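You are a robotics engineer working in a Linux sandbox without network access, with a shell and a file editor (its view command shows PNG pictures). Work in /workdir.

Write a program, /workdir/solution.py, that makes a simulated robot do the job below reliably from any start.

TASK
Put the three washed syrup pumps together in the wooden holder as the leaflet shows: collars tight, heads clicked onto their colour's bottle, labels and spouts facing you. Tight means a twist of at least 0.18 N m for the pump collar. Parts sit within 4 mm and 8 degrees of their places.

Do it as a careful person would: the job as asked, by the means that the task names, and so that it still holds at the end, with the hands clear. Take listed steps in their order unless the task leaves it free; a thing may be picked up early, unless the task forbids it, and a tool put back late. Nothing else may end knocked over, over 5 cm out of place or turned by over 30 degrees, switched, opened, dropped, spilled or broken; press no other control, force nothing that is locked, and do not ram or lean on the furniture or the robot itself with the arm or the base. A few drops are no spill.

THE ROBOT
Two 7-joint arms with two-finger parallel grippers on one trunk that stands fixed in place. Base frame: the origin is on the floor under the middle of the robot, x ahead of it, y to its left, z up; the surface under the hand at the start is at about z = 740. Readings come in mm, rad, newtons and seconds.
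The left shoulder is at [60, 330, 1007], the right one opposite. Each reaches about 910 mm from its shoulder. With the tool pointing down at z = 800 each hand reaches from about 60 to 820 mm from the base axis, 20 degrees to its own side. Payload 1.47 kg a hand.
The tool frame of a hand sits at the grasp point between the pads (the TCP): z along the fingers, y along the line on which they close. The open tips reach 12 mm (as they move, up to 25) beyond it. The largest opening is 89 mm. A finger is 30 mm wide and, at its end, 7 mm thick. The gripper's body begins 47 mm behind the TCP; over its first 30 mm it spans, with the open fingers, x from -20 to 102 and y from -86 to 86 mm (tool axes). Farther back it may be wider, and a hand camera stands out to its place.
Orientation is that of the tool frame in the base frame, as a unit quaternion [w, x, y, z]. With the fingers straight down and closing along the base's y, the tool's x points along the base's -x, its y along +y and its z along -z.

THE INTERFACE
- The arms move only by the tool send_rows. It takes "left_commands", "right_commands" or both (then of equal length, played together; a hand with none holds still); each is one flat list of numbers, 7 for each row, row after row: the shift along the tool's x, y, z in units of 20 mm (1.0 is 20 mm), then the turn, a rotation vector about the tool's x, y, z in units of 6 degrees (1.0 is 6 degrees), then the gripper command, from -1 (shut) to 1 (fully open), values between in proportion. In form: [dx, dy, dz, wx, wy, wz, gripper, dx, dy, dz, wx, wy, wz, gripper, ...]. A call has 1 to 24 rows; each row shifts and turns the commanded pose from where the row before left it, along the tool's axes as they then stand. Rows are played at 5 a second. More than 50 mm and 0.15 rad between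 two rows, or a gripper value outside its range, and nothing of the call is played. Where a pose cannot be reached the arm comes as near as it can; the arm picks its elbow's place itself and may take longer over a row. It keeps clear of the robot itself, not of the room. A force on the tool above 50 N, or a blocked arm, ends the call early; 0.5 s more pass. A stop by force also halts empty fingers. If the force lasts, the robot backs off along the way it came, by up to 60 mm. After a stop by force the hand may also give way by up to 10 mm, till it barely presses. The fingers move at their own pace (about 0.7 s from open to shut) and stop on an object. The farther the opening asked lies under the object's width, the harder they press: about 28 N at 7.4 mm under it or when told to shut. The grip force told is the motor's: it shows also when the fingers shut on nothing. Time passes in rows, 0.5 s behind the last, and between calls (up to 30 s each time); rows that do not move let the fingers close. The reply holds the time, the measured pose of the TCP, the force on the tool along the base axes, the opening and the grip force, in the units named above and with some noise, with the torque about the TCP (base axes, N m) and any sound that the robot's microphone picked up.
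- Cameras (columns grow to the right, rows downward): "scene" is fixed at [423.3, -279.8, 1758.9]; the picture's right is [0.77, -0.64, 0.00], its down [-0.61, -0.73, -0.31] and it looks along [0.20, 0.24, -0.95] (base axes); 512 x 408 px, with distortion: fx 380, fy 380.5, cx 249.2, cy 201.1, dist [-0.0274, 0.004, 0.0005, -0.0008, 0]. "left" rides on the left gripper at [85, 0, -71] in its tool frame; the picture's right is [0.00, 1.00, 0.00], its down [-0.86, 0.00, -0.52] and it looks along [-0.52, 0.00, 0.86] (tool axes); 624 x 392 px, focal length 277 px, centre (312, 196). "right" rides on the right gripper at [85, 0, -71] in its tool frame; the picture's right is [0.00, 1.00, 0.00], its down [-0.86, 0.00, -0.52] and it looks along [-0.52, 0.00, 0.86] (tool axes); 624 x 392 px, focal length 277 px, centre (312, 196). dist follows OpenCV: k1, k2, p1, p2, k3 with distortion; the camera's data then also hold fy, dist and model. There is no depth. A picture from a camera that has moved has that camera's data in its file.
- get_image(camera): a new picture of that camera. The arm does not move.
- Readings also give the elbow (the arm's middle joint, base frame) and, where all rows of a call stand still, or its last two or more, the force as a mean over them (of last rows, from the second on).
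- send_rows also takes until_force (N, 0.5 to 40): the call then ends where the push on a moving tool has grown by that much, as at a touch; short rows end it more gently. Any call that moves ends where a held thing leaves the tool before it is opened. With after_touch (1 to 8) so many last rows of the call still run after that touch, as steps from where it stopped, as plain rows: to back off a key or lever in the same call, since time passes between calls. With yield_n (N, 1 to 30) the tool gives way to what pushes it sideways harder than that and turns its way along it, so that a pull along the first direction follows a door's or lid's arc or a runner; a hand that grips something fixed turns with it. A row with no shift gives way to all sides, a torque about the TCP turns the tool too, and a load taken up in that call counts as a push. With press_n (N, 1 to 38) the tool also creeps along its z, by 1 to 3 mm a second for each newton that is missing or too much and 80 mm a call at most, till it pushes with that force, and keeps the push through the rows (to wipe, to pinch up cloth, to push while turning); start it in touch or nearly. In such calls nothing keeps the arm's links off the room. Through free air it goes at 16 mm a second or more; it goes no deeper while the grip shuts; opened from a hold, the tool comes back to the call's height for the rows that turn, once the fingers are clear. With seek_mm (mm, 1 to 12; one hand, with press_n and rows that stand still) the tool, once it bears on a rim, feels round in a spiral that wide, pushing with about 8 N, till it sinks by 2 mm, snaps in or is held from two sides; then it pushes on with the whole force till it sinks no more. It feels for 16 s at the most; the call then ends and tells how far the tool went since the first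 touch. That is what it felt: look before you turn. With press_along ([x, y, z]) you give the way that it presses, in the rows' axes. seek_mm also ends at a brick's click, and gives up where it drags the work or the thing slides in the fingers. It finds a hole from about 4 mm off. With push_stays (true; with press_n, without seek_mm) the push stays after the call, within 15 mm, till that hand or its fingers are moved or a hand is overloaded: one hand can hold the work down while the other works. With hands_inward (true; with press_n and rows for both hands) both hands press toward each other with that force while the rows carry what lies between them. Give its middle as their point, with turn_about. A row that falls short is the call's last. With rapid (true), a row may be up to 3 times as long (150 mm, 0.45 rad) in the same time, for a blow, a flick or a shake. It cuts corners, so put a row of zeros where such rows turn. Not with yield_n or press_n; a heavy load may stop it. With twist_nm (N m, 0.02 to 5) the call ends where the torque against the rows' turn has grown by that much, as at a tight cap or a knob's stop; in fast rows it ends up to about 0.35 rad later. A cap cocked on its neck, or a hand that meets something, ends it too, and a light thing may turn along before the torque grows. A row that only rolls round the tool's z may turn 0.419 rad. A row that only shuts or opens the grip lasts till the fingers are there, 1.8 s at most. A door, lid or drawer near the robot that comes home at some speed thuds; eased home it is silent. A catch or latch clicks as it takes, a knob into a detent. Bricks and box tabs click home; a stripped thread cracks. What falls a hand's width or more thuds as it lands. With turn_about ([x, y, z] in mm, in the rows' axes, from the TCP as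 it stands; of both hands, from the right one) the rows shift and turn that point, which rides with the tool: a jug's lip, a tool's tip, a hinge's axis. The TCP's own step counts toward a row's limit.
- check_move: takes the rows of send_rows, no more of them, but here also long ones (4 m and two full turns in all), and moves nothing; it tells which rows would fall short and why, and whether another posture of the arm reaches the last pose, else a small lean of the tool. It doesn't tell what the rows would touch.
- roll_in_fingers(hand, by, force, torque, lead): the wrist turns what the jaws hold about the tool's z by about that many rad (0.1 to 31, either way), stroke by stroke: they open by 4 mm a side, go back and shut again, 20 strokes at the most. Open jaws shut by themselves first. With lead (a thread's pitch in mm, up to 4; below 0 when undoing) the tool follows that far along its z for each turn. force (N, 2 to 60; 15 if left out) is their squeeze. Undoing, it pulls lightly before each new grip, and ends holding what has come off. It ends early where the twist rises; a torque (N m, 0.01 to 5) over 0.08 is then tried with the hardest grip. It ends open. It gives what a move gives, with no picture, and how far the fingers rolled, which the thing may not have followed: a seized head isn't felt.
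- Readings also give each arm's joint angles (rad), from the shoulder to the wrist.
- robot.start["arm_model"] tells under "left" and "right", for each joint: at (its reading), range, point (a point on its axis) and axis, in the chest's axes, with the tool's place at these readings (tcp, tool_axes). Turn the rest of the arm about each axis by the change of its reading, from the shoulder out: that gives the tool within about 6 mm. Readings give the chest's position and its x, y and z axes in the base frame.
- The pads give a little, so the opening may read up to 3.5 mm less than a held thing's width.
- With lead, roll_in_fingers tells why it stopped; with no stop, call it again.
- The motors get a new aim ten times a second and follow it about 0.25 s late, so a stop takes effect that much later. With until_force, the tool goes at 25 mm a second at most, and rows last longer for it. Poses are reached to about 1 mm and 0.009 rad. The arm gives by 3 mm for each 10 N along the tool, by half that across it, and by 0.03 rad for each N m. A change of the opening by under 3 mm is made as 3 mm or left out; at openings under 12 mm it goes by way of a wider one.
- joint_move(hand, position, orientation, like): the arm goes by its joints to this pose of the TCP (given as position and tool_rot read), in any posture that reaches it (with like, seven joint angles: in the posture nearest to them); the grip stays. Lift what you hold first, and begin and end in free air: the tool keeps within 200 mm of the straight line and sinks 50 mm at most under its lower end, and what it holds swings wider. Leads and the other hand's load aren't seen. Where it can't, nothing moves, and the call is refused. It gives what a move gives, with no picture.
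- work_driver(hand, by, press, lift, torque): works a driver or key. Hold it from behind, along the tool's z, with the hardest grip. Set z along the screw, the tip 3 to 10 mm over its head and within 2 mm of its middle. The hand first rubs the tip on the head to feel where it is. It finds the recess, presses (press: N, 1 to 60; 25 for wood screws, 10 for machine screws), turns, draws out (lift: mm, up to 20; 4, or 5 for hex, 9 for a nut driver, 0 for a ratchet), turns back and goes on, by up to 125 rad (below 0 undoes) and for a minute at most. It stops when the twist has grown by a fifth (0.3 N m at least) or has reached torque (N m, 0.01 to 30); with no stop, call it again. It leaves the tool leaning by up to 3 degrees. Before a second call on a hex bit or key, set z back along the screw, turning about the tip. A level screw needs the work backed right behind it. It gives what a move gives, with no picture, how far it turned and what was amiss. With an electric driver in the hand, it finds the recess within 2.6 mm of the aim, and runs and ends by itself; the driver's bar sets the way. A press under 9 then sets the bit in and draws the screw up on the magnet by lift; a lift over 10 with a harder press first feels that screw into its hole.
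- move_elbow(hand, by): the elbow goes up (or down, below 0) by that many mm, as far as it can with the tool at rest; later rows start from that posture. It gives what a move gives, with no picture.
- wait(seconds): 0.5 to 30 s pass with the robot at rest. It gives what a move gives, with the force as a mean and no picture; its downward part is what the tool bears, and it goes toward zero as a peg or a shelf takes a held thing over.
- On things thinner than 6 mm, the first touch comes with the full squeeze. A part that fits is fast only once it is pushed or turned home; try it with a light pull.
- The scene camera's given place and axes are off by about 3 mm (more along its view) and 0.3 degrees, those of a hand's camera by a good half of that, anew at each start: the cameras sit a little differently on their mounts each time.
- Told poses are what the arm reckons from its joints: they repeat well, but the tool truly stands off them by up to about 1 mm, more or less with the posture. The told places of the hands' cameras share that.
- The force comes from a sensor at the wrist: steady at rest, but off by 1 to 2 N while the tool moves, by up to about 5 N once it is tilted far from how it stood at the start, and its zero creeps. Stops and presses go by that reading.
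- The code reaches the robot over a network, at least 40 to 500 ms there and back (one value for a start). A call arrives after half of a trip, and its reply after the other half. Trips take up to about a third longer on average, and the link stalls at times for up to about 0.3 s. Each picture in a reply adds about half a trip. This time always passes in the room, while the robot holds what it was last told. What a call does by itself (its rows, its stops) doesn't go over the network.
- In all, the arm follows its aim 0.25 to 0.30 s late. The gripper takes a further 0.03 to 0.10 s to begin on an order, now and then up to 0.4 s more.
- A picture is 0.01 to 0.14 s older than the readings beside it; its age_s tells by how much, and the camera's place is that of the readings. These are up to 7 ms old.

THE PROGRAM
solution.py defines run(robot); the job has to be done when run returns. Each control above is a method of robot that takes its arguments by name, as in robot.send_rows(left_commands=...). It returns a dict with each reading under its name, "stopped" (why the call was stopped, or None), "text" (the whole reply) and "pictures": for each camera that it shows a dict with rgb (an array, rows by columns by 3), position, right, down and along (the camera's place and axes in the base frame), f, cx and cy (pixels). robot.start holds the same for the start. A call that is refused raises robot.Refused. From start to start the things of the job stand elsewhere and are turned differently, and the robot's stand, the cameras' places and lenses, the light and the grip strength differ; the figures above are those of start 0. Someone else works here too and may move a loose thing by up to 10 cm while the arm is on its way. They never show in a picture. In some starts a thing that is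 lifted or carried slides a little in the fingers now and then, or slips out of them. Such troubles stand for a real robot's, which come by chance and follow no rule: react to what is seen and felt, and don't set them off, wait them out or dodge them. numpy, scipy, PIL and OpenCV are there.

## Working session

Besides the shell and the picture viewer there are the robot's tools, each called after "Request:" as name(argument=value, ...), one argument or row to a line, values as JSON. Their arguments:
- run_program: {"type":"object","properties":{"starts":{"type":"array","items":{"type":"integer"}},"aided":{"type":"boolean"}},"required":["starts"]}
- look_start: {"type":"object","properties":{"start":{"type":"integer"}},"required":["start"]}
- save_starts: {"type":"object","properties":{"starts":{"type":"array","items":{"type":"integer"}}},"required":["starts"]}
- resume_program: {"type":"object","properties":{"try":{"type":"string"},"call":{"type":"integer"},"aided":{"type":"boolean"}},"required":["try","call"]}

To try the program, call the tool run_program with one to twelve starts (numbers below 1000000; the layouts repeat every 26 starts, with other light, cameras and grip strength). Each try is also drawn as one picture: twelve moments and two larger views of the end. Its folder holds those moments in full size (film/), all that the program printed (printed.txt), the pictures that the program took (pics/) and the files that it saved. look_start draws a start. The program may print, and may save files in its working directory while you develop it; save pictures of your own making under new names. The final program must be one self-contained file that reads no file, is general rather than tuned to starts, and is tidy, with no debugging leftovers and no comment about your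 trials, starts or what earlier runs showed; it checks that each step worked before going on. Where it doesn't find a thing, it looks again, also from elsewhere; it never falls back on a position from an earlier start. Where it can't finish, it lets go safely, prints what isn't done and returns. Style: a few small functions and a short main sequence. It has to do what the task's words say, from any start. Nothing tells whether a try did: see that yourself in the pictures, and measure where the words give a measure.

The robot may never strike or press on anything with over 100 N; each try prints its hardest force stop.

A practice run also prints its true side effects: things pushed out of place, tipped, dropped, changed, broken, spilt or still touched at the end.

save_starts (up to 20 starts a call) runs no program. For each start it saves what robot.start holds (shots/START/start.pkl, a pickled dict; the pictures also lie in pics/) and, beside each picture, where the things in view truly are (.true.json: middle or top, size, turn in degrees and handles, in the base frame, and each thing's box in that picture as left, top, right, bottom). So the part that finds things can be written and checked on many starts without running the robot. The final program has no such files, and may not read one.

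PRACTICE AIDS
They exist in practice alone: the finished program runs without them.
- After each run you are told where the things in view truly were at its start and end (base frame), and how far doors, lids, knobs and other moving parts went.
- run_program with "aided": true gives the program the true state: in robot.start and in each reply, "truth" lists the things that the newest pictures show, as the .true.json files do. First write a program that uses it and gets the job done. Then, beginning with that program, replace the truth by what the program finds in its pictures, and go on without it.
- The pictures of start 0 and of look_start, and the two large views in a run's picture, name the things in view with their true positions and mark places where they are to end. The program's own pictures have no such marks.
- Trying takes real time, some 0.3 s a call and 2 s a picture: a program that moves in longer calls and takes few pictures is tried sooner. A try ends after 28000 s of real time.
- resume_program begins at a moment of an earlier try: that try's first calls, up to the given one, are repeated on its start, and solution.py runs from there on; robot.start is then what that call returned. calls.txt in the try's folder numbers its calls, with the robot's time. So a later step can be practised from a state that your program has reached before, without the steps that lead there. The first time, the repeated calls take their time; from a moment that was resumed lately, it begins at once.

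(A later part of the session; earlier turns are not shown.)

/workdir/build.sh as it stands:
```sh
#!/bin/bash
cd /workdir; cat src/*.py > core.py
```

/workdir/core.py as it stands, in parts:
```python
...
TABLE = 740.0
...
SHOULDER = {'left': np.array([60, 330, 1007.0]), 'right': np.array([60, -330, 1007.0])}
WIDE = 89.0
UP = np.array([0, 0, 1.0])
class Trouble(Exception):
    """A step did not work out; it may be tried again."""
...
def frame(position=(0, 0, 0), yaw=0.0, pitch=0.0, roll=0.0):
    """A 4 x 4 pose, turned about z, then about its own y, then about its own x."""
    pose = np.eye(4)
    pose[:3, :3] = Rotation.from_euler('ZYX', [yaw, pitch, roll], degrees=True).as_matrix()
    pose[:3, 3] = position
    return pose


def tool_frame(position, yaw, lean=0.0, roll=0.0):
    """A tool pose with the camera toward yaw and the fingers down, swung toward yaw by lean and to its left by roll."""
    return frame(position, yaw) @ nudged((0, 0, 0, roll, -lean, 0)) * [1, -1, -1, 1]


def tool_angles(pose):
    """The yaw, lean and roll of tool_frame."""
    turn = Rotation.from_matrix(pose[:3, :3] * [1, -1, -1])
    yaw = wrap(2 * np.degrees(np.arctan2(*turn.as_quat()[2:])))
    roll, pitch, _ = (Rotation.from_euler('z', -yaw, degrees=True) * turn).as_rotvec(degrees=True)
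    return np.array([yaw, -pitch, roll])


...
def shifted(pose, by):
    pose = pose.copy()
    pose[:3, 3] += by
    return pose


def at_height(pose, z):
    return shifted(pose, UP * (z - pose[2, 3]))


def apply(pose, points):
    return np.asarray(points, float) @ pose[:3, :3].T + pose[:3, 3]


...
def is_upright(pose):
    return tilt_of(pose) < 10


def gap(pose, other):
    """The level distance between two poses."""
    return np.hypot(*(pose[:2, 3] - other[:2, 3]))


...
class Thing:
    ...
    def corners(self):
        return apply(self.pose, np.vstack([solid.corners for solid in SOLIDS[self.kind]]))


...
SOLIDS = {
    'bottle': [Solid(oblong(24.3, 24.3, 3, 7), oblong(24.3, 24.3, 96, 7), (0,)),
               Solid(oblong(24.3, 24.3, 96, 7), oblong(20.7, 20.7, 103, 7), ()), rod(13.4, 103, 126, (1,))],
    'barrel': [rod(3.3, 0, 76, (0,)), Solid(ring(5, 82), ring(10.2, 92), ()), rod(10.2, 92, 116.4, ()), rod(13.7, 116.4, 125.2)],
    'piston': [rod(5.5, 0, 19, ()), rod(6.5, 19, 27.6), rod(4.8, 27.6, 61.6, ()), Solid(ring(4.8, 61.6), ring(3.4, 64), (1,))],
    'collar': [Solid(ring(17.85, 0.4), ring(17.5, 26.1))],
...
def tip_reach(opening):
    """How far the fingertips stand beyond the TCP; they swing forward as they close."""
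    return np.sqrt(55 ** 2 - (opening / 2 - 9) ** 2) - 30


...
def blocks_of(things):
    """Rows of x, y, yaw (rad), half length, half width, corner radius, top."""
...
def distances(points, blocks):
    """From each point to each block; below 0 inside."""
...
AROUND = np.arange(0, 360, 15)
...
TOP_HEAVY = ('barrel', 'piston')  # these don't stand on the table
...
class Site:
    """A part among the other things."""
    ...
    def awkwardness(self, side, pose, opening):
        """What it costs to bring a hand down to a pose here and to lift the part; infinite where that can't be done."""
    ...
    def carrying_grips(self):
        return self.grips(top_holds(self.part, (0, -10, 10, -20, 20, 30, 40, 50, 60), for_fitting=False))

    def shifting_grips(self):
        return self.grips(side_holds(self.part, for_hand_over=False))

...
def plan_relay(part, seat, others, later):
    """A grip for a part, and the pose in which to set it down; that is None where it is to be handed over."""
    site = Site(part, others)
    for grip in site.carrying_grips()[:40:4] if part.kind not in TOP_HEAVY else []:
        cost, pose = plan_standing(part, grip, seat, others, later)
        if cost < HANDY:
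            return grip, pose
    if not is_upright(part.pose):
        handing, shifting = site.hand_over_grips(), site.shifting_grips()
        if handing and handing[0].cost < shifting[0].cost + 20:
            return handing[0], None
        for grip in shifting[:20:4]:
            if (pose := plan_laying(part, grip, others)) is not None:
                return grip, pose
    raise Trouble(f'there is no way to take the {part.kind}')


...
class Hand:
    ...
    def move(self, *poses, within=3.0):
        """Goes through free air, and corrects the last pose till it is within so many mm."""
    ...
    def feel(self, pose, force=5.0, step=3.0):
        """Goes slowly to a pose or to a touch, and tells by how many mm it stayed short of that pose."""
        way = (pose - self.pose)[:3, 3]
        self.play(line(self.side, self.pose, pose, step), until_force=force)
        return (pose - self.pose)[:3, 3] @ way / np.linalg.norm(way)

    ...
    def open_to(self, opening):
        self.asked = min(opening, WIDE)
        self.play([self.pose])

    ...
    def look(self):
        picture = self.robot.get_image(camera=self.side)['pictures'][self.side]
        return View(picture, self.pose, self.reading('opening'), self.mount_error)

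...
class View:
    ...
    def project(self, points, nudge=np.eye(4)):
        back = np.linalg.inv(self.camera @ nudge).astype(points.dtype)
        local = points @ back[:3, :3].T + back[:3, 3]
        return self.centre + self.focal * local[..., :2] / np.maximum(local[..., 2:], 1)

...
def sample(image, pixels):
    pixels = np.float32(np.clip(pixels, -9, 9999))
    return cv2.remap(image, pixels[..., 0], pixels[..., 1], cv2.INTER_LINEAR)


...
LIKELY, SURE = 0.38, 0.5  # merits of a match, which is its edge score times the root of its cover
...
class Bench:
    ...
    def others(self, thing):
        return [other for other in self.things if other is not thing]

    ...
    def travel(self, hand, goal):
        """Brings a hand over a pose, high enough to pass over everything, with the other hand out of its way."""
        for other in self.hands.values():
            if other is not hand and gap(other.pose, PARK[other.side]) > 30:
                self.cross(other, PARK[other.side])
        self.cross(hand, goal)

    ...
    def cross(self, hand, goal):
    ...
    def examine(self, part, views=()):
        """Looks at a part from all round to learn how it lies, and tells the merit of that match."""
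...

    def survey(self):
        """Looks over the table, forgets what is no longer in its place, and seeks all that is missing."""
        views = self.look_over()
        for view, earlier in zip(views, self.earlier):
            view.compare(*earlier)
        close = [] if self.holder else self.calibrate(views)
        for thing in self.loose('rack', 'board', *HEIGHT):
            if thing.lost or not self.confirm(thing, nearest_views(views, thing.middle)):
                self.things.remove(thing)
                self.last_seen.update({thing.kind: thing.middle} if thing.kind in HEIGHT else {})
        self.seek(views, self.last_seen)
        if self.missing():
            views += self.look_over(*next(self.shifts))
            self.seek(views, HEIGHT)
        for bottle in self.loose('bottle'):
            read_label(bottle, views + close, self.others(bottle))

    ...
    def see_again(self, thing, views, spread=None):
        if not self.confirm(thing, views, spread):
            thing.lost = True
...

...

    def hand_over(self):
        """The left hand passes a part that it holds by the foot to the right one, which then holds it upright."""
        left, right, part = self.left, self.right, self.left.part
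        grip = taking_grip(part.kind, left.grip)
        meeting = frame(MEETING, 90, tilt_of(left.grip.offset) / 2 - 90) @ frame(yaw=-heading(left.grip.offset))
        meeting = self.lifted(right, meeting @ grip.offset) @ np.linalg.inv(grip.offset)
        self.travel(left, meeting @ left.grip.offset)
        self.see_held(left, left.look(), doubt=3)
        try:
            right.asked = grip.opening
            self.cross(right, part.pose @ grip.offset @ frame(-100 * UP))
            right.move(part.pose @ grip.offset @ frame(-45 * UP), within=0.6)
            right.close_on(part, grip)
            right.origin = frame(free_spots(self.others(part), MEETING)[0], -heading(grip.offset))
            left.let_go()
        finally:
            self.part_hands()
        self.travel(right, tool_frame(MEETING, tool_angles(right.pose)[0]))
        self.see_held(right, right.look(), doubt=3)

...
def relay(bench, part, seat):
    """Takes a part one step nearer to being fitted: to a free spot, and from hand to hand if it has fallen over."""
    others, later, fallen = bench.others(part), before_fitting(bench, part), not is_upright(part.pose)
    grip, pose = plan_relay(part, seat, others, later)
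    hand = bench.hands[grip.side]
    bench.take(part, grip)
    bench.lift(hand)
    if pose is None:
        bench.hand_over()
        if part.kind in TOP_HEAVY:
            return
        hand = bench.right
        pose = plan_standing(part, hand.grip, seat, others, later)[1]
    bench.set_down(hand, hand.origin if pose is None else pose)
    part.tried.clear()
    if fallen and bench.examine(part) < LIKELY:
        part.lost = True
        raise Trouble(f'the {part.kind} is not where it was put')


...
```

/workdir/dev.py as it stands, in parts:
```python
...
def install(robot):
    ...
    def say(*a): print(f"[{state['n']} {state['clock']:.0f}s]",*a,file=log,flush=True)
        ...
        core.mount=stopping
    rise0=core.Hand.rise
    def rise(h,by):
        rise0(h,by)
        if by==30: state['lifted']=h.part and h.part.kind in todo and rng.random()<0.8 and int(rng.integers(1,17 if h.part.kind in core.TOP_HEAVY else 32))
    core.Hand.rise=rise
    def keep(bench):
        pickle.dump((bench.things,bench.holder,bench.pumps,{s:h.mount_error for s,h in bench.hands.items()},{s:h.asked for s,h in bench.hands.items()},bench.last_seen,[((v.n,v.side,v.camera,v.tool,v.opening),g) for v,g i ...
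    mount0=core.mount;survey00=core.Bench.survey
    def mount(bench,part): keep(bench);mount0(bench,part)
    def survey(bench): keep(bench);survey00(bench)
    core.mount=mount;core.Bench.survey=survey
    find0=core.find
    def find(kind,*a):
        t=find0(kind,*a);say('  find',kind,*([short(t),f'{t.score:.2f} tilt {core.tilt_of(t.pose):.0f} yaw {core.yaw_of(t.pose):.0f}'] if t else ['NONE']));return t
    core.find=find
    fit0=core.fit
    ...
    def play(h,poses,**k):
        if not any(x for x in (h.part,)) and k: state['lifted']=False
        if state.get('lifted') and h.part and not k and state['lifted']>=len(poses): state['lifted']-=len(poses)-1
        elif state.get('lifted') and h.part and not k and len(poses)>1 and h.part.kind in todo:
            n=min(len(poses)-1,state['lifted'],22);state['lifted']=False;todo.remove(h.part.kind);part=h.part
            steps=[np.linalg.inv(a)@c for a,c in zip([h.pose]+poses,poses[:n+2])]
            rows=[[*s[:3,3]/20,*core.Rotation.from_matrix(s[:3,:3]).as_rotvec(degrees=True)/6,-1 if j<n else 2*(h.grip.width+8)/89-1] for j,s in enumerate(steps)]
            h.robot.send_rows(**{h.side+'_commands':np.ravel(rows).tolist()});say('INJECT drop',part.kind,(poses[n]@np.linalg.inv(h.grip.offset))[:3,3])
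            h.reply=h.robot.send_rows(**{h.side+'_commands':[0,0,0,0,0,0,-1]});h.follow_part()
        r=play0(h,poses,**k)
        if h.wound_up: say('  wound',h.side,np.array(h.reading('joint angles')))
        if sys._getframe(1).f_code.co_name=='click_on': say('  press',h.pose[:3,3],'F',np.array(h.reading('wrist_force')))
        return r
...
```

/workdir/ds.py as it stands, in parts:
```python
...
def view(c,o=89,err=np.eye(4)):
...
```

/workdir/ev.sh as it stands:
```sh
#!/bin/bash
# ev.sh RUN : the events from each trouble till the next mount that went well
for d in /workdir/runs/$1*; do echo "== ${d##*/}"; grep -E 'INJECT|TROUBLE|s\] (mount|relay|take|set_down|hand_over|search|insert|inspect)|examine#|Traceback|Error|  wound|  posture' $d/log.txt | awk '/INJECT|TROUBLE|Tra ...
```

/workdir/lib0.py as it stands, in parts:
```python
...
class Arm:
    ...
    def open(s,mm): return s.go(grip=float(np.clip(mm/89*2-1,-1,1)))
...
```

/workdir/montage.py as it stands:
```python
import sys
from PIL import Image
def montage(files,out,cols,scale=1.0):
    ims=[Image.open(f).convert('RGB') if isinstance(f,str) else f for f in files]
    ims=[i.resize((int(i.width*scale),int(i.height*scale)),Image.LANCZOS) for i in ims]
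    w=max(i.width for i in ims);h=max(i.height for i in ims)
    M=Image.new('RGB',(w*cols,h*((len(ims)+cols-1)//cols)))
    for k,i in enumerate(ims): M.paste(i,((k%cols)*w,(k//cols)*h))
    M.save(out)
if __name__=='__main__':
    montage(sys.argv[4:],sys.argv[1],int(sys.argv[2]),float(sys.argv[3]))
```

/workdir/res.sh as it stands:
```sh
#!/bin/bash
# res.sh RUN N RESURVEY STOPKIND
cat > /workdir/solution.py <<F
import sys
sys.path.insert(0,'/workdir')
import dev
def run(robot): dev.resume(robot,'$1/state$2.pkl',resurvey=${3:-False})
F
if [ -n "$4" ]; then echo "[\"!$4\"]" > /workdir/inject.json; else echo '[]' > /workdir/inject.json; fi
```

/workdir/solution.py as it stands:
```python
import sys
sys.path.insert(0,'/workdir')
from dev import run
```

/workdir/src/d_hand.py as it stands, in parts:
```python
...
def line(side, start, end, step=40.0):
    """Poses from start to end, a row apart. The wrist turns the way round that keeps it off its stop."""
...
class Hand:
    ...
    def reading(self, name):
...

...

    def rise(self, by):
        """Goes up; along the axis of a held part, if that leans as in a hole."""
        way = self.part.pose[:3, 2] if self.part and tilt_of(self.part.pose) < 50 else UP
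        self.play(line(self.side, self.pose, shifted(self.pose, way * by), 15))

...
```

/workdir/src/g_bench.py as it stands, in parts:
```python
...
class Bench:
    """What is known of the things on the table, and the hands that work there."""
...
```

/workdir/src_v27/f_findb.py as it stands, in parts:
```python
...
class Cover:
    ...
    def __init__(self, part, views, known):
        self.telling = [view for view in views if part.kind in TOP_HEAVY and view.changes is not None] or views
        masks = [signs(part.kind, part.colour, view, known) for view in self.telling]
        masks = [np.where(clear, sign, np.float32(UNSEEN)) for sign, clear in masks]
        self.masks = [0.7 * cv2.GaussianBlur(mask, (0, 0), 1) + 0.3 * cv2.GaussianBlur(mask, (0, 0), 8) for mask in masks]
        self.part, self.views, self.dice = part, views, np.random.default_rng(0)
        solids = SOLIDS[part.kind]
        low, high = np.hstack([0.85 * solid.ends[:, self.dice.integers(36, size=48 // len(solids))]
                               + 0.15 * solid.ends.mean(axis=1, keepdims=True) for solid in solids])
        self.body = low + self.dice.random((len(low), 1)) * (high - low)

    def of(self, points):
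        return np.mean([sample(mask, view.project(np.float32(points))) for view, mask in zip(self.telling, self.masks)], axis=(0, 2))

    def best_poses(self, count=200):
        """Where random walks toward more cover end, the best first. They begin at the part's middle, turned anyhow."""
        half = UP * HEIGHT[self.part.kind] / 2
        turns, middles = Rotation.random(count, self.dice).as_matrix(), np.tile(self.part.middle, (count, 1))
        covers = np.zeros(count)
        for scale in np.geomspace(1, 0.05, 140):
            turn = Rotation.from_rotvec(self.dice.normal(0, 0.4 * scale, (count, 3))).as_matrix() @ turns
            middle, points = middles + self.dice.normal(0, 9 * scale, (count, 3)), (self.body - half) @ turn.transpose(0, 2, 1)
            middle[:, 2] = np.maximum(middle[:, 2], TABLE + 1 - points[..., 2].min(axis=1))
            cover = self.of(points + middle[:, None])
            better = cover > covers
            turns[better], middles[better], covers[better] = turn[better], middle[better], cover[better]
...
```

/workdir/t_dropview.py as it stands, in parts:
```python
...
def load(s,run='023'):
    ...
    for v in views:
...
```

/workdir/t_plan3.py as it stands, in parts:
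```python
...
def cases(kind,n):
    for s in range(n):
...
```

```bash
cd /workdir && export OMP_NUM_THREADS=1 OPENBLAS_NUM_THREADS=1 && python3 - <<'E'
def sub(f,a,b):
    s=open(f).read(); assert s.count(a)==1,(f,a,s.count(a)); open(f,'w').write(s.replace(a,b))
f='/workdir/src/c_room.py'
sub(f,'''    """A grip for a part, and the pose in which to set it down; that is None where it is to be handed over."""''',
 '''    """A grip for a part, if there is one, and the pose in which to set it down; None where it is to be handed over."""''')
sub(f,'''    raise Trouble(f'there is no way to take the {part.kind}')
''','''    return None, None


def drag_shifts(part, others):
    """The level shifts along which a part is free to slide; first those that leave the most room for a hand."""
    blocks, shifts = blocks_of(others), []
    points = np.vstack([part.corners[::6], (part.corners[::6] + part.middle) / 2])
    in_way = blocks[blocks[:, 6] > points[:, 2].min() + 4]
    at_start = np.minimum(distances(points, in_way).min(axis=0), 2) - 1.5
    axis = part.pose[:3, 2] * (part.kind in (*TOP_HEAVY, 'collar') and not is_upright(part.pose))
    for yaw in AROUND + np.degrees(np.arctan2(axis[1], axis[0])):
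        for shift in np.outer(np.arange(20, 230, 15), frame(yaw=yaw)[:3, 0]):
            if (distances(points + shift, in_way).min(axis=0) < at_start).any():
                break
            middle = np.array([*(part.middle + shift)[:2], TABLE])
            cramped = np.max(25 + 0.45 * np.minimum(blocks[:, 6] - TABLE, 140) - distances(middle[None], blocks))
            far = min(np.linalg.norm(middle - shoulder) for shoulder in SHOULDER.values()) - 720
            rolling = np.linalg.norm(np.cross(shift, axis))
            shifts.append((max(0, cramped, far, 330 - middle[0]) + 0.1 * np.linalg.norm(shift) + 0.4 * rolling, shift))
    return [shift for _, shift in sorted(shifts, key=lambda pair: pair[0])]


def plan_dragging(part, others):
    """A hand, the pose in which its shut fingertips bear on a part, and the shift that drags the part into the open."""
    site, touches = Site(part, others), []
    tops = [(*apply(part.pose, solid.middle)[:2], apply(part.pose, solid.corners)[:, 2].max()) for solid in SOLIDS[part.kind]]
    for top, side, yaw, lean, roll, x in product(tops, SHOULDER, AROUND[::2], (0, -15, 15, -30, 30, 45), (0, -25, 25), (0, -11, 11)):
        pose = tool_frame(top, yaw, lean, roll) @ frame((x, 0, -tip_reach(0)))
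        cost = site.awkwardness(side, pose, 0) + 0.2 * abs(lean) + 0.3 * abs(x) + 0.3 * np.linalg.norm(top - part.middle)
        touches += [(cost, side, pose)] if cost < np.inf else []
    touches.sort(key=lambda touch: touch[0])
    for shift, (_, side, pose) in product(drag_shifts(part, others)[:60], touches[:40]):
        if all(site.awkwardness(side, shifted(pose, share * shift), 0) < np.inf for share in np.linspace(1, 0.1, 10)):
            return side, pose, shift
    raise Trouble(f'there is no way to take the {part.kind}')
''')
sub('/workdir/src/h_task.py','''    grip, pose = plan_relay(part, seat, others, later)
''','''    grip, pose = plan_relay(part, seat, others, later)
    if not grip:
        return bench.drag(part)
''')
sub('/workdir/src/h_task.py','''    if fallen and bench.examine(part) < LIKELY:
        part.lost = True
        raise Trouble(f'the {part.kind} is not where it was put')
''','''    if fallen:
        bench.find_again(part)
''')
sub('/workdir/src/g_bench.py','''    def survey(self):''','''    def find_again(self, part):
        if self.examine(part) < LIKELY:
            part.lost = True
            raise Trouble(f'the {part.kind} is not where it was put')

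    def survey(self):''')
sub('/workdir/src/g_bench.py','''    def hand_over(self):''','''    def drag(self, part):
        """Draws a part that can't be gripped where it lies into the open, under the tips of shut fingers."""
        side, pose, shift = plan_dragging(part, self.others(part))
        hand, offset = self.hands[side], np.linalg.inv(part.pose) @ pose
        hand.asked = WIDE
        self.travel(hand, pose)
        self.see_again(part, [hand.look()])
        hand.open_to(0)
        hand.move(at_height(part.pose @ offset, hand.pose[2, 3]), within=0.6)
        if hand.feel(shifted(part.pose @ offset, -8 * UP), force=3, step=4) < 25:
            short = hand.feel(shifted(hand.pose, shift - UP), force=12, step=5)
            part.pose = shifted(part.pose, shift * (1 - short / np.linalg.norm(shift)))
        self.find_again(part)

    def hand_over(self):''')
E
./build.sh; cat > t_drag.py <<'E'
import pickle,glob,core,time,sys
from core import *
from t_plan3 import draw,cases,montage,Image
np.set_printoptions(precision=0,suppress=True,linewidth=200)
def real():
    for s in (13,14,17,18,23):
        f=max(glob.glob(f'runs/040_start{s}/state*.pkl'),key=lambda f:int(f.split('state')[1][:-4]))
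        things,holder,pumps,*_=pickle.load(open(f,'rb'))
        yield f.split('/',1)[1],things,[t for t in things if t.kind in TOP_HEAVY and not is_upright(t.pose)][0]
    things,*_=pickle.load(open('runs/033_start414/state425.pkl','rb'));yield 414,things,[t for t in things if t.kind=='collar' and t.pose[0,3]>800][0]
def synth(kind):
    for s,b,t in cases(kind,52):
        site=Site(t,b.others(t))
        if not site.shifting_grips() and not (kind not in TOP_HEAVY and site.carrying_grips()): yield s,b.things,t
n=ok=plan=0
for name,things,t in (real() if sys.argv[1]=='real' else synth(sys.argv[1])):
    O=[o for o in things if o is not t];t0=time.time();n+=1
    try:
        side,pose,shift=plan_dragging(t,O);dt=time.time()-t0;m=Thing(t.kind,shifted(t.pose,shift));site=Site(m,O);g=site.shifting_grips() if not is_upright(t.pose) else site.carrying_grips();plan+=1;ok+=bool(g)
        if sys.argv[1]=='real': print(name,t.kind,t.middle,t.pose[:3,2]*10,side,pose[:3,3],tool_angles(pose),shift,'grips then',len(g),f'{dt:.1f}s')
    except Trouble as e: print(name,t.kind,t.middle,'NONE',len(drag_shifts(t,O)))
print(sys.argv[1],n,'cases',plan,'planned',ok,'then grip')
E
python3 t_drag.py real; (python3 t_drag.py barrel | tail -12 & python3 t_drag.py piston | tail -12; wait)
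```

```text
040_start13/state892.pkl piston [ 505. -211.  746.] [  1. -10.  -0.] left [ 487. -202.  774.] [-180.  -15.    0.] [-22. 184.   0.] grips then 20 3.9s
040_start14/state730.pkl piston [501. -73. 746.] [ 0. 10. -0.] left [484. -81. 774.] [-180.  -15.    0.] [-41. -68.   0.] grips then 72 2.6s
040_start17/state859.pkl barrel [ 713. -260.  750.] [ 9. -4.  1.] right [ 690. -251.  778.] [ 0. -0.  0.] [-7. 49.  0.] grips then 20 1.3s
040_start18/state407.pkl barrel [ 581. -263.  750.] NONE 43
040_start23/state729.pkl piston [ 567. -103.  777.] [-1.  5. -9.] left [549. -97. 804.] [-180.  -15.    0.] [-63.  14.   0.] grips then 1633 2.8s
414 collar [865. 207. 754.] [ 0.  0. 10.] left [847. 221. 780.] [120. -30. -25.] [-150.   40.    0.] grips then 340 0.3s
real 6 cases 5 planned 5 then grip
11 barrel [ 778. -304.  749.] NONE 103
12 barrel [ 736. -421.  749.] NONE 48
32 barrel [ 813. -152.  749.] NONE 42
barrel 21 cases 18 planned 11 then grip
piston 17 cases 17 planned 11 then grip
```

```bash
cd /workdir && export OMP_NUM_THREADS=1 OPENBLAS_NUM_THREADS=1 && grep -E 'examine#|hints|survey barrel' runs/040_start18/log.txt | cut -c1-190 | head -8;  grep -E 'examine#|hints|survey piston' runs/040_start23/log.txt | cut -c1-190 | tail -22 | head -8; a=$(grep -oE 'examine#[0-9]+' runs/040_start18/log.txt | head -1 | tr -dc 0-9); b=$(grep -E 'examine#.*piston' runs/040_start23/log.txt | grep -oE 'examine#[0-9]+' | head -1 | tr -dc 0-9); python3 show.py 040_start18 ${a}a 040_start23 ${b}a
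```

```text
[218 418s]   fit#34 survey barrel 0.86 top [ 660.4 -354.   878.6] d [ 0.3 -0.1 -0. ] r [-0.4 -0.2 -0. ] tilt 0.5 yaw -1
[218 418s]   fit#35 survey barrel 0.83 top [ 650.6 -305.1  878.6] d [-0.6 -0.1 -0. ] r [-0.3  0.4 -0. ] tilt 0.6 yaw -1
[230 467s]   examine#481 barrel guess [ 533.9 -305.6  806. ] -> [ 556.8 -255.9  804.7] merit 0.37 edge 0.40 tilt 178 views 7
[243 498s]   examine#528 barrel guess [ 533.7 -227.3  822.2] -> [ 527.  -231.6  814.5] merit 0.42 edge 0.47 tilt 39 views 7
[256 526s]   examine#599 barrel guess [ 581.8 -254.9  802.6] -> [ 576.1 -269.2  750.5] merit 0.50 edge 0.69 tilt 86 views 7
[256 526s]   hints 0.40@[ 534. -306.  806.] 0.39@[ 558. -251.  803.] 0.39@[ 534. -227.  822.] 0.38@[ 582. -255.  803.] 0.37@[ 558. -251.  803.]
[288 591s]   fit#600 survey barrel 0.86 top [ 660.2 -353.7  878.8] d [-0.2  0.3  0.2] r [ 0.1  0.2 -0. ] tilt 0.3 yaw -1
[288 591s]   fit#601 survey barrel 0.82 top [ 651.1 -304.7  878.8] d [0.5 0.4 0.2] r [ 0.  -0.3 -0. ] tilt 0.3 yaw -1
[536 998s]   fit#1274 survey piston 0.77 top [ 568.4 -509.4  807.8] d [ 0.2  0.3 -0. ] r [-0.  0.  0.] tilt 0.2 yaw -79
[536 998s]   fit#1275 survey piston 0.75 top [ 559.1 -460.3  808. ] d [ 0.2  0.1 -0.1] r [-0. -0.  0.] tilt 0.1 yaw -79
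[548 1055s]   examine#1606 piston guess [384.7 -87.4 773.6] -> [380.  -94.1 764.2] merit 0.13 edge 0.22 tilt 47 views 7
[555 1077s]   examine#1645 piston guess [ 738.4 -239.2  900.8] -> [ 745.8 -229.1  835.4] merit 0.22 edge 0.35 tilt 132 views 5
[567 1106s]   examine#1684 piston guess [568.4 -98.9 777.5] -> [ 568.9 -102.3  776.9] merit 0.43 edge 0.58 tilt 150 views 7
[580 1147s]   examine#1761 piston guess [ 577.6 -558.4  771.8] -> [ 578.2 -558.7  771.6] merit 0.25 edge 0.28 tilt 0 views 7
[580 1147s]   hints 0.53@[385. -87. 774.] 0.50@[ 738. -239.  901.] 0.47@[568. -99. 778.] 0.46@[568. -98. 778.] 0.45@[568. -96. 779.]
[609 1206s]   fit#1764 survey piston 0.79 top [ 568.4 -509.1  807.8] d [ 0.   0.3 -0.1] r [-0. -0. -0.] tilt 0.2 yaw -79
```

View /workdir/v/a.png

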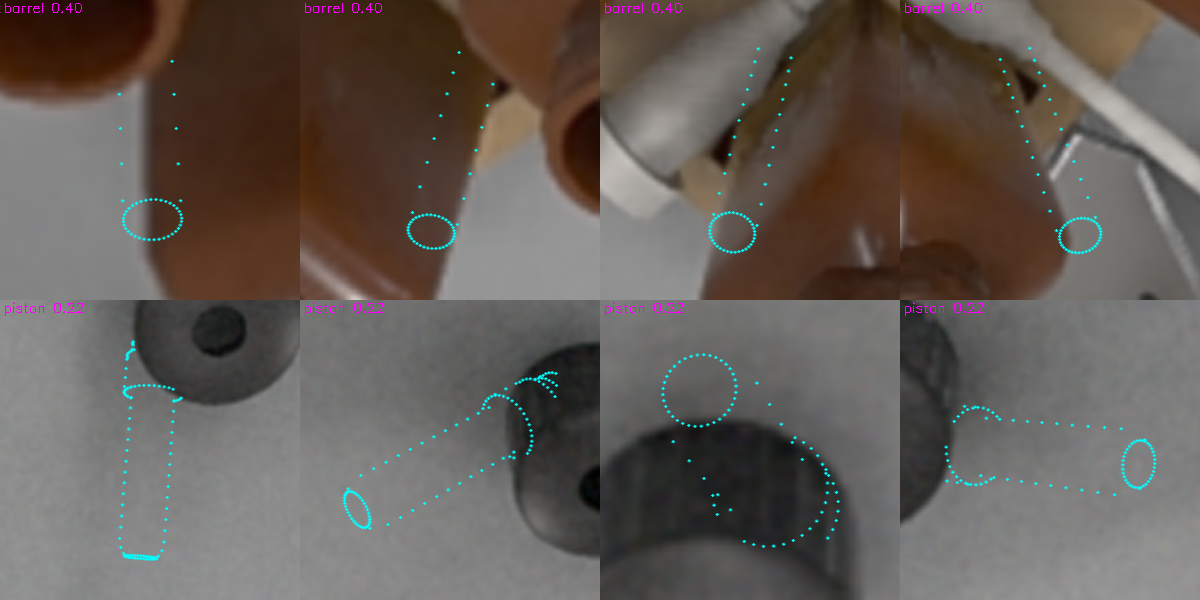

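```bash
cd /workdir && export OMP_NUM_THREADS=1 OPENBLAS_NUM_THREADS=1 && python3 show.py 040_start18 599aw 040_start23 1684aw; cat t_ex.py
```

```text
"""t_ex.py RUN searchN k...: replays examines."""
from show import *
np.set_printoptions(precision=1,suppress=True)
d=rundir(sys.argv[1]);kind,colour,things,last,rows,earlier=pickle.load(open(f'{d}/search{sys.argv[2]}.pkl','rb'));S=views_of(d,rows)
for v,e,(_,g) in zip(S,views_of(d,[e[0] for e in earlier]),earlier): v.compare(e,g)
ims=[]
for k in sys.argv[3:]:
    f,V,O=load(d,int(k));g=Thing(kind,f['before'],colour);V=nearest_views(S,g.middle,3)+[v for v,r in zip(V,f['views']) if r[0]>int(sys.argv[2])]
    m,t=match_near(g,V,O,thorough=True);print(k,t.middle,f'merit {m:.2f} edge {t.score:.2f} tilt {tilt_of(t.pose):.1f}')
    u=Thing(kind,t.pose@frame(UP*HEIGHT[kind],roll=180));fit(u,V,O,RESTING_SPREAD);fit(u,V,O,RESTING_SPREAD);print('   flipped',round(u.score,2))
    ims+=[overlay(v,t,O) or Image.new('RGB',(300,300)) for v in V[-4:]]
montage.montage(ims,'/workdir/v/a.png',4)
```

View /workdir/v/a.png

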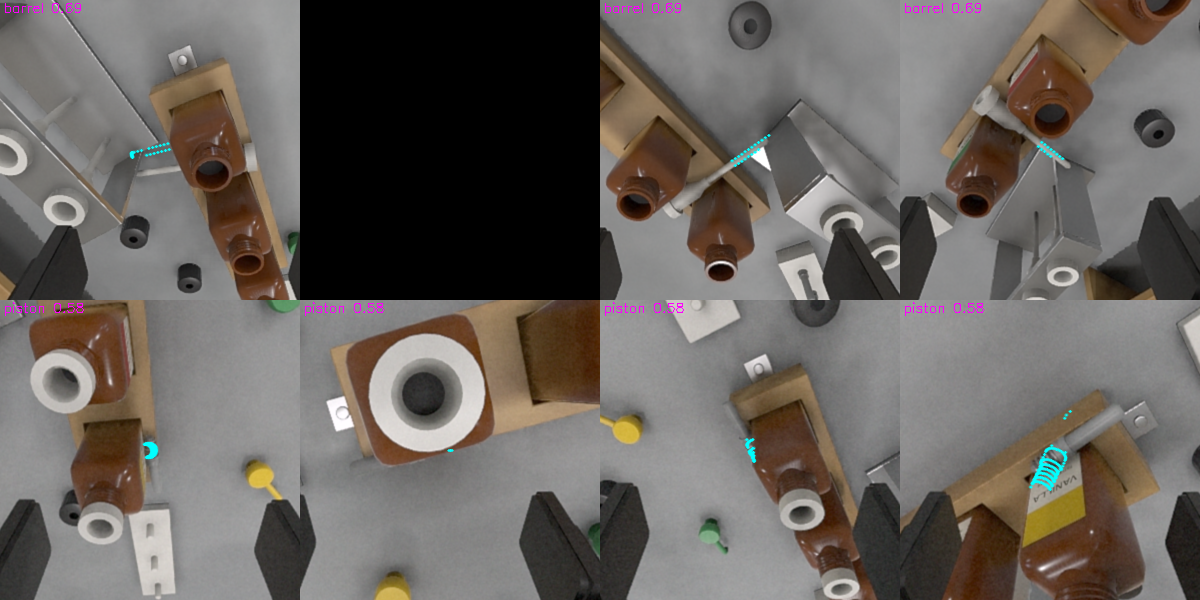

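```bash
cd /workdir && export OMP_NUM_THREADS=1 OPENBLAS_NUM_THREADS=1 && python3 - <<'E'
def sub(f,a,b):
    s=open(f).read(); assert s.count(a)==1,(f,a,s.count(a)); open(f,'w').write(s.replace(a,b))
f='/workdir/src/f_findb.py'
sub(f,'''        self.body = low + self.dice.random((len(low), 1)) * (high - low)

    def of(self, points):
        return np.mean([sample(mask, view.project(np.float32(points))) for view, mask in zip(self.telling, self.masks)], axis=(0, 2))
''','''        self.body = low + self.dice.random((len(low), 1)) * (high - low)
        solid = [t for t in known if t.kind in ('holder', 'bottle') and part.kind != 'bottle' and gap(t.pose, part.pose) < 220]
        self.blocks, self.bores = np.float32(blocks_of(solid)), [t.pose[:2, 3] for t in solid if t.kind == 'bottle']

    def sunk(self, points):
        """Which of the points lie deep in the holder or in a bottle, and not under that bottle's mouth."""
        inside = distances(points.reshape(-1, 3), self.blocks).min(axis=1, initial=0).reshape(points.shape[:2]) < -3
        for bore in self.bores:
            inside &= np.linalg.norm(points[..., :2] - bore, axis=2) > 13
        return inside

    def of(self, points):
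        points = np.float32(points)
        shown = np.mean([sample(mask, view.project(points)) for view, mask in zip(self.telling, self.masks)], axis=(0, 2))
        return shown * np.exp(-5 * self.sunk(points).mean(axis=1))
''')
E
./build.sh; cat t_search.py; ls runs/040_start18/search* runs/040_start23/search*; time python3 t_ex.py 040_start18 218 481 528 599; python3 t_ex.py 040_start23 536 1684
```

```text
"""t_search.py RUN N: replays the hints of a search."""
from show import *
import time
np.set_printoptions(precision=0,suppress=True)
d=rundir(sys.argv[1]);kind,colour,things,last,rows,earlier=pickle.load(open(f'{d}/search{sys.argv[2]}.pkl','rb'));V=views_of(d,rows);t0=time.time()
for v,e,(_,g) in zip(V,views_of(d,[e[0] for e in earlier]),earlier): v.compare(e,g)
near=last.get(kind,things[0].pose[:3,3]);out=[]
for g in toned_places(kind,colour,V,things,near):
    if seen:=nearest_views(V,g.middle,5):
        m,t=match_near(g,seen,things);print(g.middle,'->',t.middle,f'merit {m:.2f} edge {t.score:.2f} tilt {tilt_of(t.pose):.0f}');out.append((m,t,seen))
print(time.time()-t0)
m,t,seen=max(out,key=lambda o:o[0])
montage.montage([overlay(v,t,things) or Image.new('RGB',(300,300)) for v in seen[:4]],'/workdir/v/a.png',4)
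runs/040_start18/search218.pkl
runs/040_start23/search261.pkl
runs/040_start23/search313.pkl
runs/040_start23/search367.pkl
runs/040_start23/search536.pkl
481 [ 574.7 -255.8  781.1] merit 0.76 edge 0.80 tilt 81.6
   flipped 0.42
528 [ 574.3 -255.7  780.8] merit 0.76 edge 0.78 tilt 81.7
   flipped 0.43
599 [ 574.6 -255.4  780.9] merit 0.76 edge 0.79 tilt 81.7
   flipped 0.42
1684 [567.1 -88.  782.5] merit 0.53 edge 0.74 tilt 92.7
   flipped 0.35
real	0m25.523s
user	0m25.410s
sys	0m0.124s
```

```bash
cd /workdir && for s in 13 14 17 18 23; do echo -n "$s: "; grep -E 's\] (survey|mount)|TROUBLE' runs/040_start$s/log.txt | grep -B3 -m1 'no way' | cut -c1-40 | tr '\n' '|'; echo; done; sed -i "s/for n in ('take','set_down','survey','hand_over')/for n in ('take','set_down','survey','hand_over','drag')/" dev.py; sed -i 's/take|set_down|hand_over/take|drag|set_down|hand_over/' ev.sh; ./res.sh 040_start13 742 False collar
```

```text
13: [607 1357s] survey|[651 1479s] mount piston:None@[ 507.  -3|[721 1661s] mount piston:None@[ 501.5 -1|[721 1661s] TROUBLE there is no way to t|
14: [503 1091s] mount piston:None@[ 466.7 -2|[526 1134s] mount piston:None@[ 431.2 -3|[549 1168s] mount piston:None@[ 500.5 -1|[549 1168s] TROUBLE there is no way to t|
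17: [633 1476s] mount barrel:None@[ 753.7 -3|[654 1531s] mount barrel:None@[ 752.5 -3|[672 1562s] mount barrel:None@[ 655.3 -2|[672 1562s] TROUBLE there is no way to t|
18: [191 377s] TROUBLE the barrel slipped ou|[192 378s] survey|[256 526s] mount barrel:None@[ 638.2 -27|[256 526s] TROUBLE there is no way to ta|
23: [503 948s] TROUBLE the piston slipped ou|[504 950s] survey|[580 1147s] mount piston:None@[ 572.  -1|[580 1147s] TROUBLE there is no way to t|
```

```bash
cd /workdir && ./res.sh 040_start13 721 False collar
```

```text
(no output)
```

Request:
resume_program(
  try="040_start13",
  call=721,
)

```text
start 13: the program ran to its end; ended at 4148 s after 714 calls; force stops 0; side effects: none; picture: runs/041_start13/film.png
truly, at the start (base frame, mm): vanilla pump bottle middle [512.0, 232.0, 803.0], turned -55.0 degrees; pump barrel middle [707.0, -301.0, 816.0], turned -77.0 degrees; pump piston middle [552.0, -442.0, 776.0], turned -63.0 degrees; cherry pump bottle middle [705.0, -51.0, 803.0], turned 54.0 degrees; pump barrel middle [719.0, -350.0, 816.0], turned -77.0 degrees; pump piston middle [575.0, -487.0, 776.0], turned -63.0 degrees; mint pump bottle middle [388.0, -145.0, 803.0], turned -161.0 degrees; pump barrel middle [730.0, -399.0, 816.0], turned -77.0 degrees; pump piston middle [597.0, -531.0, 776.0], turned -63.0 degrees; pump collar middle [629.0, -194.0, 753.0], turned 156.0 degrees; yellow pump head middle [685.0, 116.0, 752.0], turned 167.0 degrees; pump collar middle [620.0, -25.0, 753.0], turned -58.0 degrees; red pump head middle [632.0, 229.0, 752.0], turned 42.0 degrees; pump collar middle [422.0, 107.0, 753.0], turned -77.0 degrees; green pump head middle [805.0, 145.0, 752.0], turned 138.0 degrees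; peg board middle [530.0, 80.0, 756.0], turned -90.0 degrees
truly, at the end (base frame, mm): vanilla pump bottle middle [550.0, -110.0, 807.0], turned -90.0 degrees; pump barrel middle [550.0, -110.0, 816.0], turned -57.0 degrees; pump piston middle [550.0, -198.0, 881.0], turned 57.0 degrees; cherry pump bottle middle [550.0, -199.0, 807.0], turned -90.0 degrees; pump barrel middle [549.0, -198.0, 816.0], turned 2.0 degrees; pump piston middle [550.0, -110.0, 881.0], turned -20.0 degrees; mint pump bottle middle [551.0, -290.0, 807.0], turned -90.0 degrees; pump barrel middle [550.0, -290.0, 816.0], turned -74.0 degrees; pump piston middle [506.0, -247.0, 746.0], turned -4.0 degrees; pump collar middle [629.0, -194.0, 753.0], turned 156.0 degrees; yellow pump head middle [685.0, 116.0, 752.0], turned 167.0 degrees; pump collar middle [620.0, -25.0, 753.0], turned -58.0 degrees; red pump head middle [632.0, 229.0, 752.0], turned 42.0 degrees; pump collar middle [422.0, 107.0, 753.0], turned -77.0 degrees; green pump head middle [805.0, 145.0, 752.0], turned 138.0 degrees; piston holder middle [575.0, -487.0, 752.0], turned -63.0 degrees
Setback: the piston is not where it was put.
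Setback: the piston is not where it was put.
Setback: the piston is not where it was put.
Setback: the piston is not where it was put.
Setback: the piston does not come to hand.
Setback: there is no way to take the piston.
Setback: there is no way to take the piston.
Not done: the yellow pump lacks its collar, head.
Not done: the red pump lacks its collar, head.
Not done: the green pump lacks its piston, collar, head.
```

```bash
cd /workdir && ./res.sh 040_start17 672 False piston
```

```text
(no output)
```

Request:
resume_program(
  try="040_start17",
  call=672,
)

```text
start 17: the program ran to its end; ended at 3335 s after 673 calls; force stops 0; side effects: none; picture: runs/042_start17/film.png
truly, at the start (base frame, mm): vanilla pump bottle middle [882.0, 92.0, 803.0], turned 170.0 degrees; pump barrel middle [754.0, -330.0, 816.0], turned -91.0 degrees; pump piston middle [548.0, -432.0, 776.0], turned -117.0 degrees; cherry pump bottle middle [769.0, 175.0, 803.0], turned 72.0 degrees; pump barrel middle [753.0, -380.0, 816.0], turned -91.0 degrees; pump piston middle [526.0, -477.0, 776.0], turned -117.0 degrees; mint pump bottle middle [751.0, -219.0, 803.0], turned -137.0 degrees; pump barrel middle [751.0, -430.0, 816.0], turned -91.0 degrees; pump piston middle [503.0, -522.0, 776.0], turned -117.0 degrees; pump collar middle [663.0, -346.0, 753.0], turned -19.0 degrees; yellow pump head middle [582.0, 46.0, 754.0], turned 73.0 degrees; pump collar middle [757.0, -57.0, 753.0], turned 97.0 degrees; red pump head middle [566.0, 138.0, 752.0], turned -6.0 degrees; pump collar middle [731.0, 292.0, 753.0], turned -112.0 degrees; green pump head middle [480.0, -29.0, 752.0], turned 172.0 degrees; drying stand middle [753.0, -380.0, 805.0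], turned -91.0 degrees
truly, at the end (base frame, mm): vanilla pump bottle middle [601.0, -110.0, 807.0], turned -91.0 degrees; pump barrel middle [601.0, -110.0, 816.0], turned -130.0 degrees; pump piston middle [548.0, -432.0, 776.0], turned -117.0 degrees; cherry pump bottle middle [600.0, -200.0, 807.0], turned -90.0 degrees; pump barrel middle [600.0, -200.0, 816.0], turned -73.0 degrees; pump piston middle [526.0, -477.0, 776.0], turned -117.0 degrees; mint pump bottle middle [600.0, -290.0, 807.0], turned -90.0 degrees; pump barrel middle [600.0, -290.0, 816.0], turned -4.0 degrees; pump piston middle [503.0, -522.0, 776.0], turned -117.0 degrees; pump collar middle [452.0, -275.0, 753.0], turned -145.0 degrees; pump collar middle [757.0, -57.0, 753.0], turned 97.0 degrees; red pump head middle [568.0, 140.0, 752.0], turned -12.0 degrees; pump collar middle [731.0, 292.0, 753.0], turned -112.0 degrees; green pump head middle [480.0, -29.0, 752.0], turned 172.0 degrees; drying stand middle [753.0, -380.0, 805.0], turned -91.0 degrees; piston holder middle [526.0, -477.0, 752.0], turned -117.0 degrees
Setback: the barrel does not come to hand.
Setback: the barrel does not come to hand.
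Setback: the barrel does not come to hand.
Setback: the barrel does not come to hand.
EXC SystemError('stop')
```

```bash
cd /workdir && cat > dr.sh <<'E'
#!/bin/bash
for r in "$@"; do for d in /workdir/runs/$r*; do echo == ${d##*/}; grep -vE 'match_from|wound|posture' $d/log.txt | awk '/s\] drag/{f=1} /examine#|TROUBLE|s\] (take|inspect|hand_over)|Error/{print;f=0;next} f&&/drag|feel.* op [0-9]\.|!/' | sed -E 's/^\[([0-9]+) [0-9]+s\] +/\1 /;s/ +/ /g;s/:None//' | cut -c1-130 | head -${N:-30}; done; done
E
chmod +x dr.sh; ./dr.sh 041 042
```

```text
== 041_start13
0 drag piston@[ 501.5 -178.6 747.5]
5 fit#1 drag piston 0.66 top [ 506.9 -242.7 745.1] d [-3.7 -0.7 0. ] r [-0. -0. -2.3] tilt 92.2 yaw 87
13 ! touch 
13 feel [ 484.4 -187.8 765.6] err [ 1.7 -0.2 6.3] F [-0.7 0.5 1.3] op 0.0 [178. -15. -0.]
15 feel [459.7 -4.9 770.9] err [0.6 0.2 1.1] F [-0.3 0.2 0.8] op 0.0 [178. -15. -0.]
29 examine#78 piston guess [477.1 -27.7 746.3] -> [529.3 10.1 771.2] merit 0.26 edge 0.33 tilt 35 views 4
29 TROUBLE the piston is not where it was put
71 examine#407 piston guess [ 505.8 -209.8 746.1] -> [ 505.6 -209.6 746. ] merit 0.52 edge 0.67 tilt 93 views 7
71 drag piston@[ 503.2 -177.7 747.8]
77 fit#408 drag piston 0.54 top [ 506.4 -241.7 744.8] d [-1.7 -0.3 0. ] r [-0.1 -0. 0.5] tilt 92.6 yaw -172
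84 ! touch 
84 feel [ 486. -201.3 765.9] err [ 0.6 -0.3 7.2] F [-0.3 0.1 0.7] op 0.0 [-180. -15. 0.]
86 feel [472.5 -17.1 772.1] err [1.4 1.5 1.1] F [-0.2 0.4 0.6] op 0.0 [-180. -15. 0.]
104 examine#485 piston guess [489.4 -24. 746.3] -> [527.3 25.2 776.3] merit 0.22 edge 0.30 tilt 161 views 4
104 TROUBLE the piston is not where it was put
143 examine#852 piston guess [ 505. -207.1 747.3] -> [ 506. -210. 746.1] merit 0.51 edge 0.67 tilt 93 views 7
143 drag piston@[ 504.9 -178. 747.9]
149 fit#853 drag piston 0.57 top [ 506. -242.4 744.7] d [-0.9 -0.5 0. ] r [-0.1 -0. 2.9] tilt 92.8 yaw 12
153 ! touch 
153 feel [ 485.8 -202.6 765.9] err [ 0.8 -1. 7. ] F [-0.4 -0.3 1.3] op 0.0 [-177. -15. 0.]
154 feel [ 429.3 -172.9 771.9] err [-0.7 1. -0.3] F [-0.8 0.3 1. ] op 0.0 [-177. -15. 0.]
168 examine#930 piston guess [ 445.1 -179.3 746.3] -> [ 505.4 -209.8 746.6] merit 0.64 edge 0.72 tilt 93 views 4
168 drag piston@[ 504.6 -177.9 747.8]
173 fit#931 drag piston 0.55 top [ 505.5 -242.1 744.8] d [-0.7 -0.3 0.1] r [-0.1 -0. 4.7] tilt 92.6 yaw -173
177 ! touch 
177 feel [ 484.3 -203. 765.9] err [0.2 0. 6.5] F [-0.6 0.3 1.1] op 0.0 [-175. -15. 0.]
178 feel [ 429. -236.9 771.4] err [ 0.6 -0.5 0.2] F [-0.6 0.4 1.1] op 0.0 [-175. -15. 0.]
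192 examine#1008 piston guess [ 446.8 -244.1 746.3] -> [ 505.6 -210.7 746.4] merit 0.62 edge 0.69 tilt 93 views 4
192 drag piston@[ 504.6 -178.8 748. ]
198 fit#1009 drag piston 0.52 top [ 505.2 -242.4 744.7] d [-1.4 0.3 0. ] r [-0. -0. 1.5] tilt 93.0 yaw -160
== 042_start17
0 drag barrel@[ 655.3 -236.8 743.9]
2 fit#1 drag barrel 0.87 top [ 770.9 -282. 753.2] d [-0.4 0.3 -1.1] r [ 0.3 0.9 -0.1] tilt 86.2 yaw 69
6 ! touch 
6 feel [ 690.6 -250.4 771.1] err [0.5 0.7 3.7] F [-1.3 1.1 0.6] op 0.0 [-0. -1. 0.]
7 feel [ 683.6 -200.3 773.8] err [0.5 0.2 0.3] F [-1.3 0.3 -0.1] op 0.0 [-0. -1. 0.]
19 examine#76 barrel guess [ 705.4 -209.6 750. ] -> [ 712.9 -259.7 748.9] merit 0.50 edge 0.79 tilt 85 views 4
19 drag barrel@[ 654.9 -237. 743.4]
21 fit#77 drag barrel 0.85 top [ 770.7 -282.2 753.5] d [-0.2 0.1 -0.9] r [0.3 0.7 0.2] tilt 85.8 yaw 74
25 ! touch 
25 feel [ 690.2 -251.1 770.7] err [-1.7 0. 4. ] F [-1.7 0.8 0. ] op 0.0 [-0. -1. 0.]
26 feel [ 681. -201.7 773.7] err [0.4 0.6 1. ] F [-1.6 0.4 -0.1] op 0.0 [-0. -1. 0.]
38 examine#154 barrel guess [ 705. -209.8 749.6] -> [ 712.8 -260.4 748.3] merit 0.54 edge 0.85 tilt 85 views 4
38 drag barrel@[ 654.6 -238.2 743.9]
40 fit#155 drag barrel 0.82 top [ 770.8 -282. 753.6] d [-0.3 0.5 -0.7] r [0.2 0.5 0. ] tilt 85.8 yaw 73
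45 ! touch 
45 feel [ 690. -251.3 770.6] err [-2. 0.1 4. ] F [-1.6 0.5 0. ] op 0.0 [ 0. -1. 0.]
46 feel [ 680. -201.8 773.6] err [0.2 0.4 1. ] F [-1.7 0.3 -0.2] op 0.0 [ 0. -1. 0.]
58 examine#232 barrel guess [ 704.5 -210.1 749.7] -> [ 712.4 -260.7 748.4] merit 0.54 edge 0.86 tilt 85 views 4
58 drag barrel@[ 654. -239. 744.2]
60 fit#233 drag barrel 0.76 top [ 770.3 -282.7 754.1] d [-0.4 -0.3 -0.2] r [ 0.1 0.2 -0.2] tilt 85.6 yaw 75
66 ! touch 
66 feel [ 689.2 -252.3 770.2] err [-0.4 1.1 4.2] F [-1.4 0.5 0.3] op 0.0 [-0. -0. 0.]
67 feel [ 680.5 -201.9 773.4] err [-0.1 -0. 0.1] F [-1.4 0.3 -0.1] op 0.0 [-0. -0. 0.]
79 examine#310 barrel guess [ 703.7 -211.5 749.4] -> [ 712.5 -261. 748.3] merit 0.53 edge 0.85 tilt 85 views 4
79 drag barrel@[ 654. -239.6 744. ]
81 fit#311 drag barrel 0.77 top [ 770.8 -282.6 754. ] d [-0.2 -0.2 -0.3] r [ 0.1 0.2 -0.2] tilt 85.5 yaw 94
85 ! touch 
85 feel [ 689.5 -252.6 770.1] err [ 0.3 -0. 4.6] F [-1.4 0.6 0.4] op 0.0 [ 0. -0. 0.]
86 feel [ 681.2 -203.3 773.7] err [-0.3 0. -0.2] F [-1.5 0.1 0.2] op 0.0 [ 0. -0. 0.]
98 examine#384 barrel guess [ 703.7 -211.6 749.4] -> [ 712.3 -261. 748.5] merit 0.52 edge 0.83 tilt 85 views 4
```

```bash
cd /workdir && python3 - <<'E'
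def sub(f,a,b):
    s=open(f).read(); assert s.count(a)==1,(f,a,s.count(a)); open(f,'w').write(s.replace(a,b))
sub('/workdir/src/d_hand.py','''    def rise(self, by):''','''    def stroke(self, shift):
        """Goes by a level shift while it bears on a thing, till it drops off that thing or is held up."""
        start, down = self.pose, (-self.pose[2, :3]).tolist()
        for share in np.linspace(0, 1, int(np.linalg.norm(shift) / 12) + 2):
            goal = at_height(shifted(start, share * shift), self.pose[2, 3])
            self.play(line(self.side, self.pose, goal, 4) + [goal], press_n=6, press_along=down)
            if self.pose[2, 3] < start[2, 3] - 9 or np.hypot(*self.reading('wrist_force')[:2]) > 14:
                break

    def rise(self, by):''')
sub('/workdir/src/g_bench.py','''            short = hand.feel(shifted(hand.pose, shift - UP), force=12, step=5)
            part.pose = shifted(part.pose, shift * (1 - short / np.linalg.norm(shift)))
''','''            start = hand.pose
            hand.stroke(shift)
            part.pose = shifted(part.pose, (hand.pose - start)[:3, 3] * [1, 1, 0])
''')
sub('/workdir/dev.py',"""=='click_on': say(""","""in('click_on','stroke'): say(""")
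sub('/workdir/dr.sh',"drag|feel","drag|press|feel")
s=open('/workdir/dev.py').read()
s=s.replace("    mount0=core.mount;survey00","""    drag0=core.Bench.drag
    def drag(b,p):
        state['drags']=state.get('drags',0)+1
        if state['drags']>4: raise SystemError('drags')
        drag0(b,p)
    core.Bench.drag=drag
    mount0=core.mount;survey00""")
open('/workdir/dev.py','w').write(s)
E
./build.sh; ./res.sh 040_start13 721 False collar
```

```text
(no output)
```

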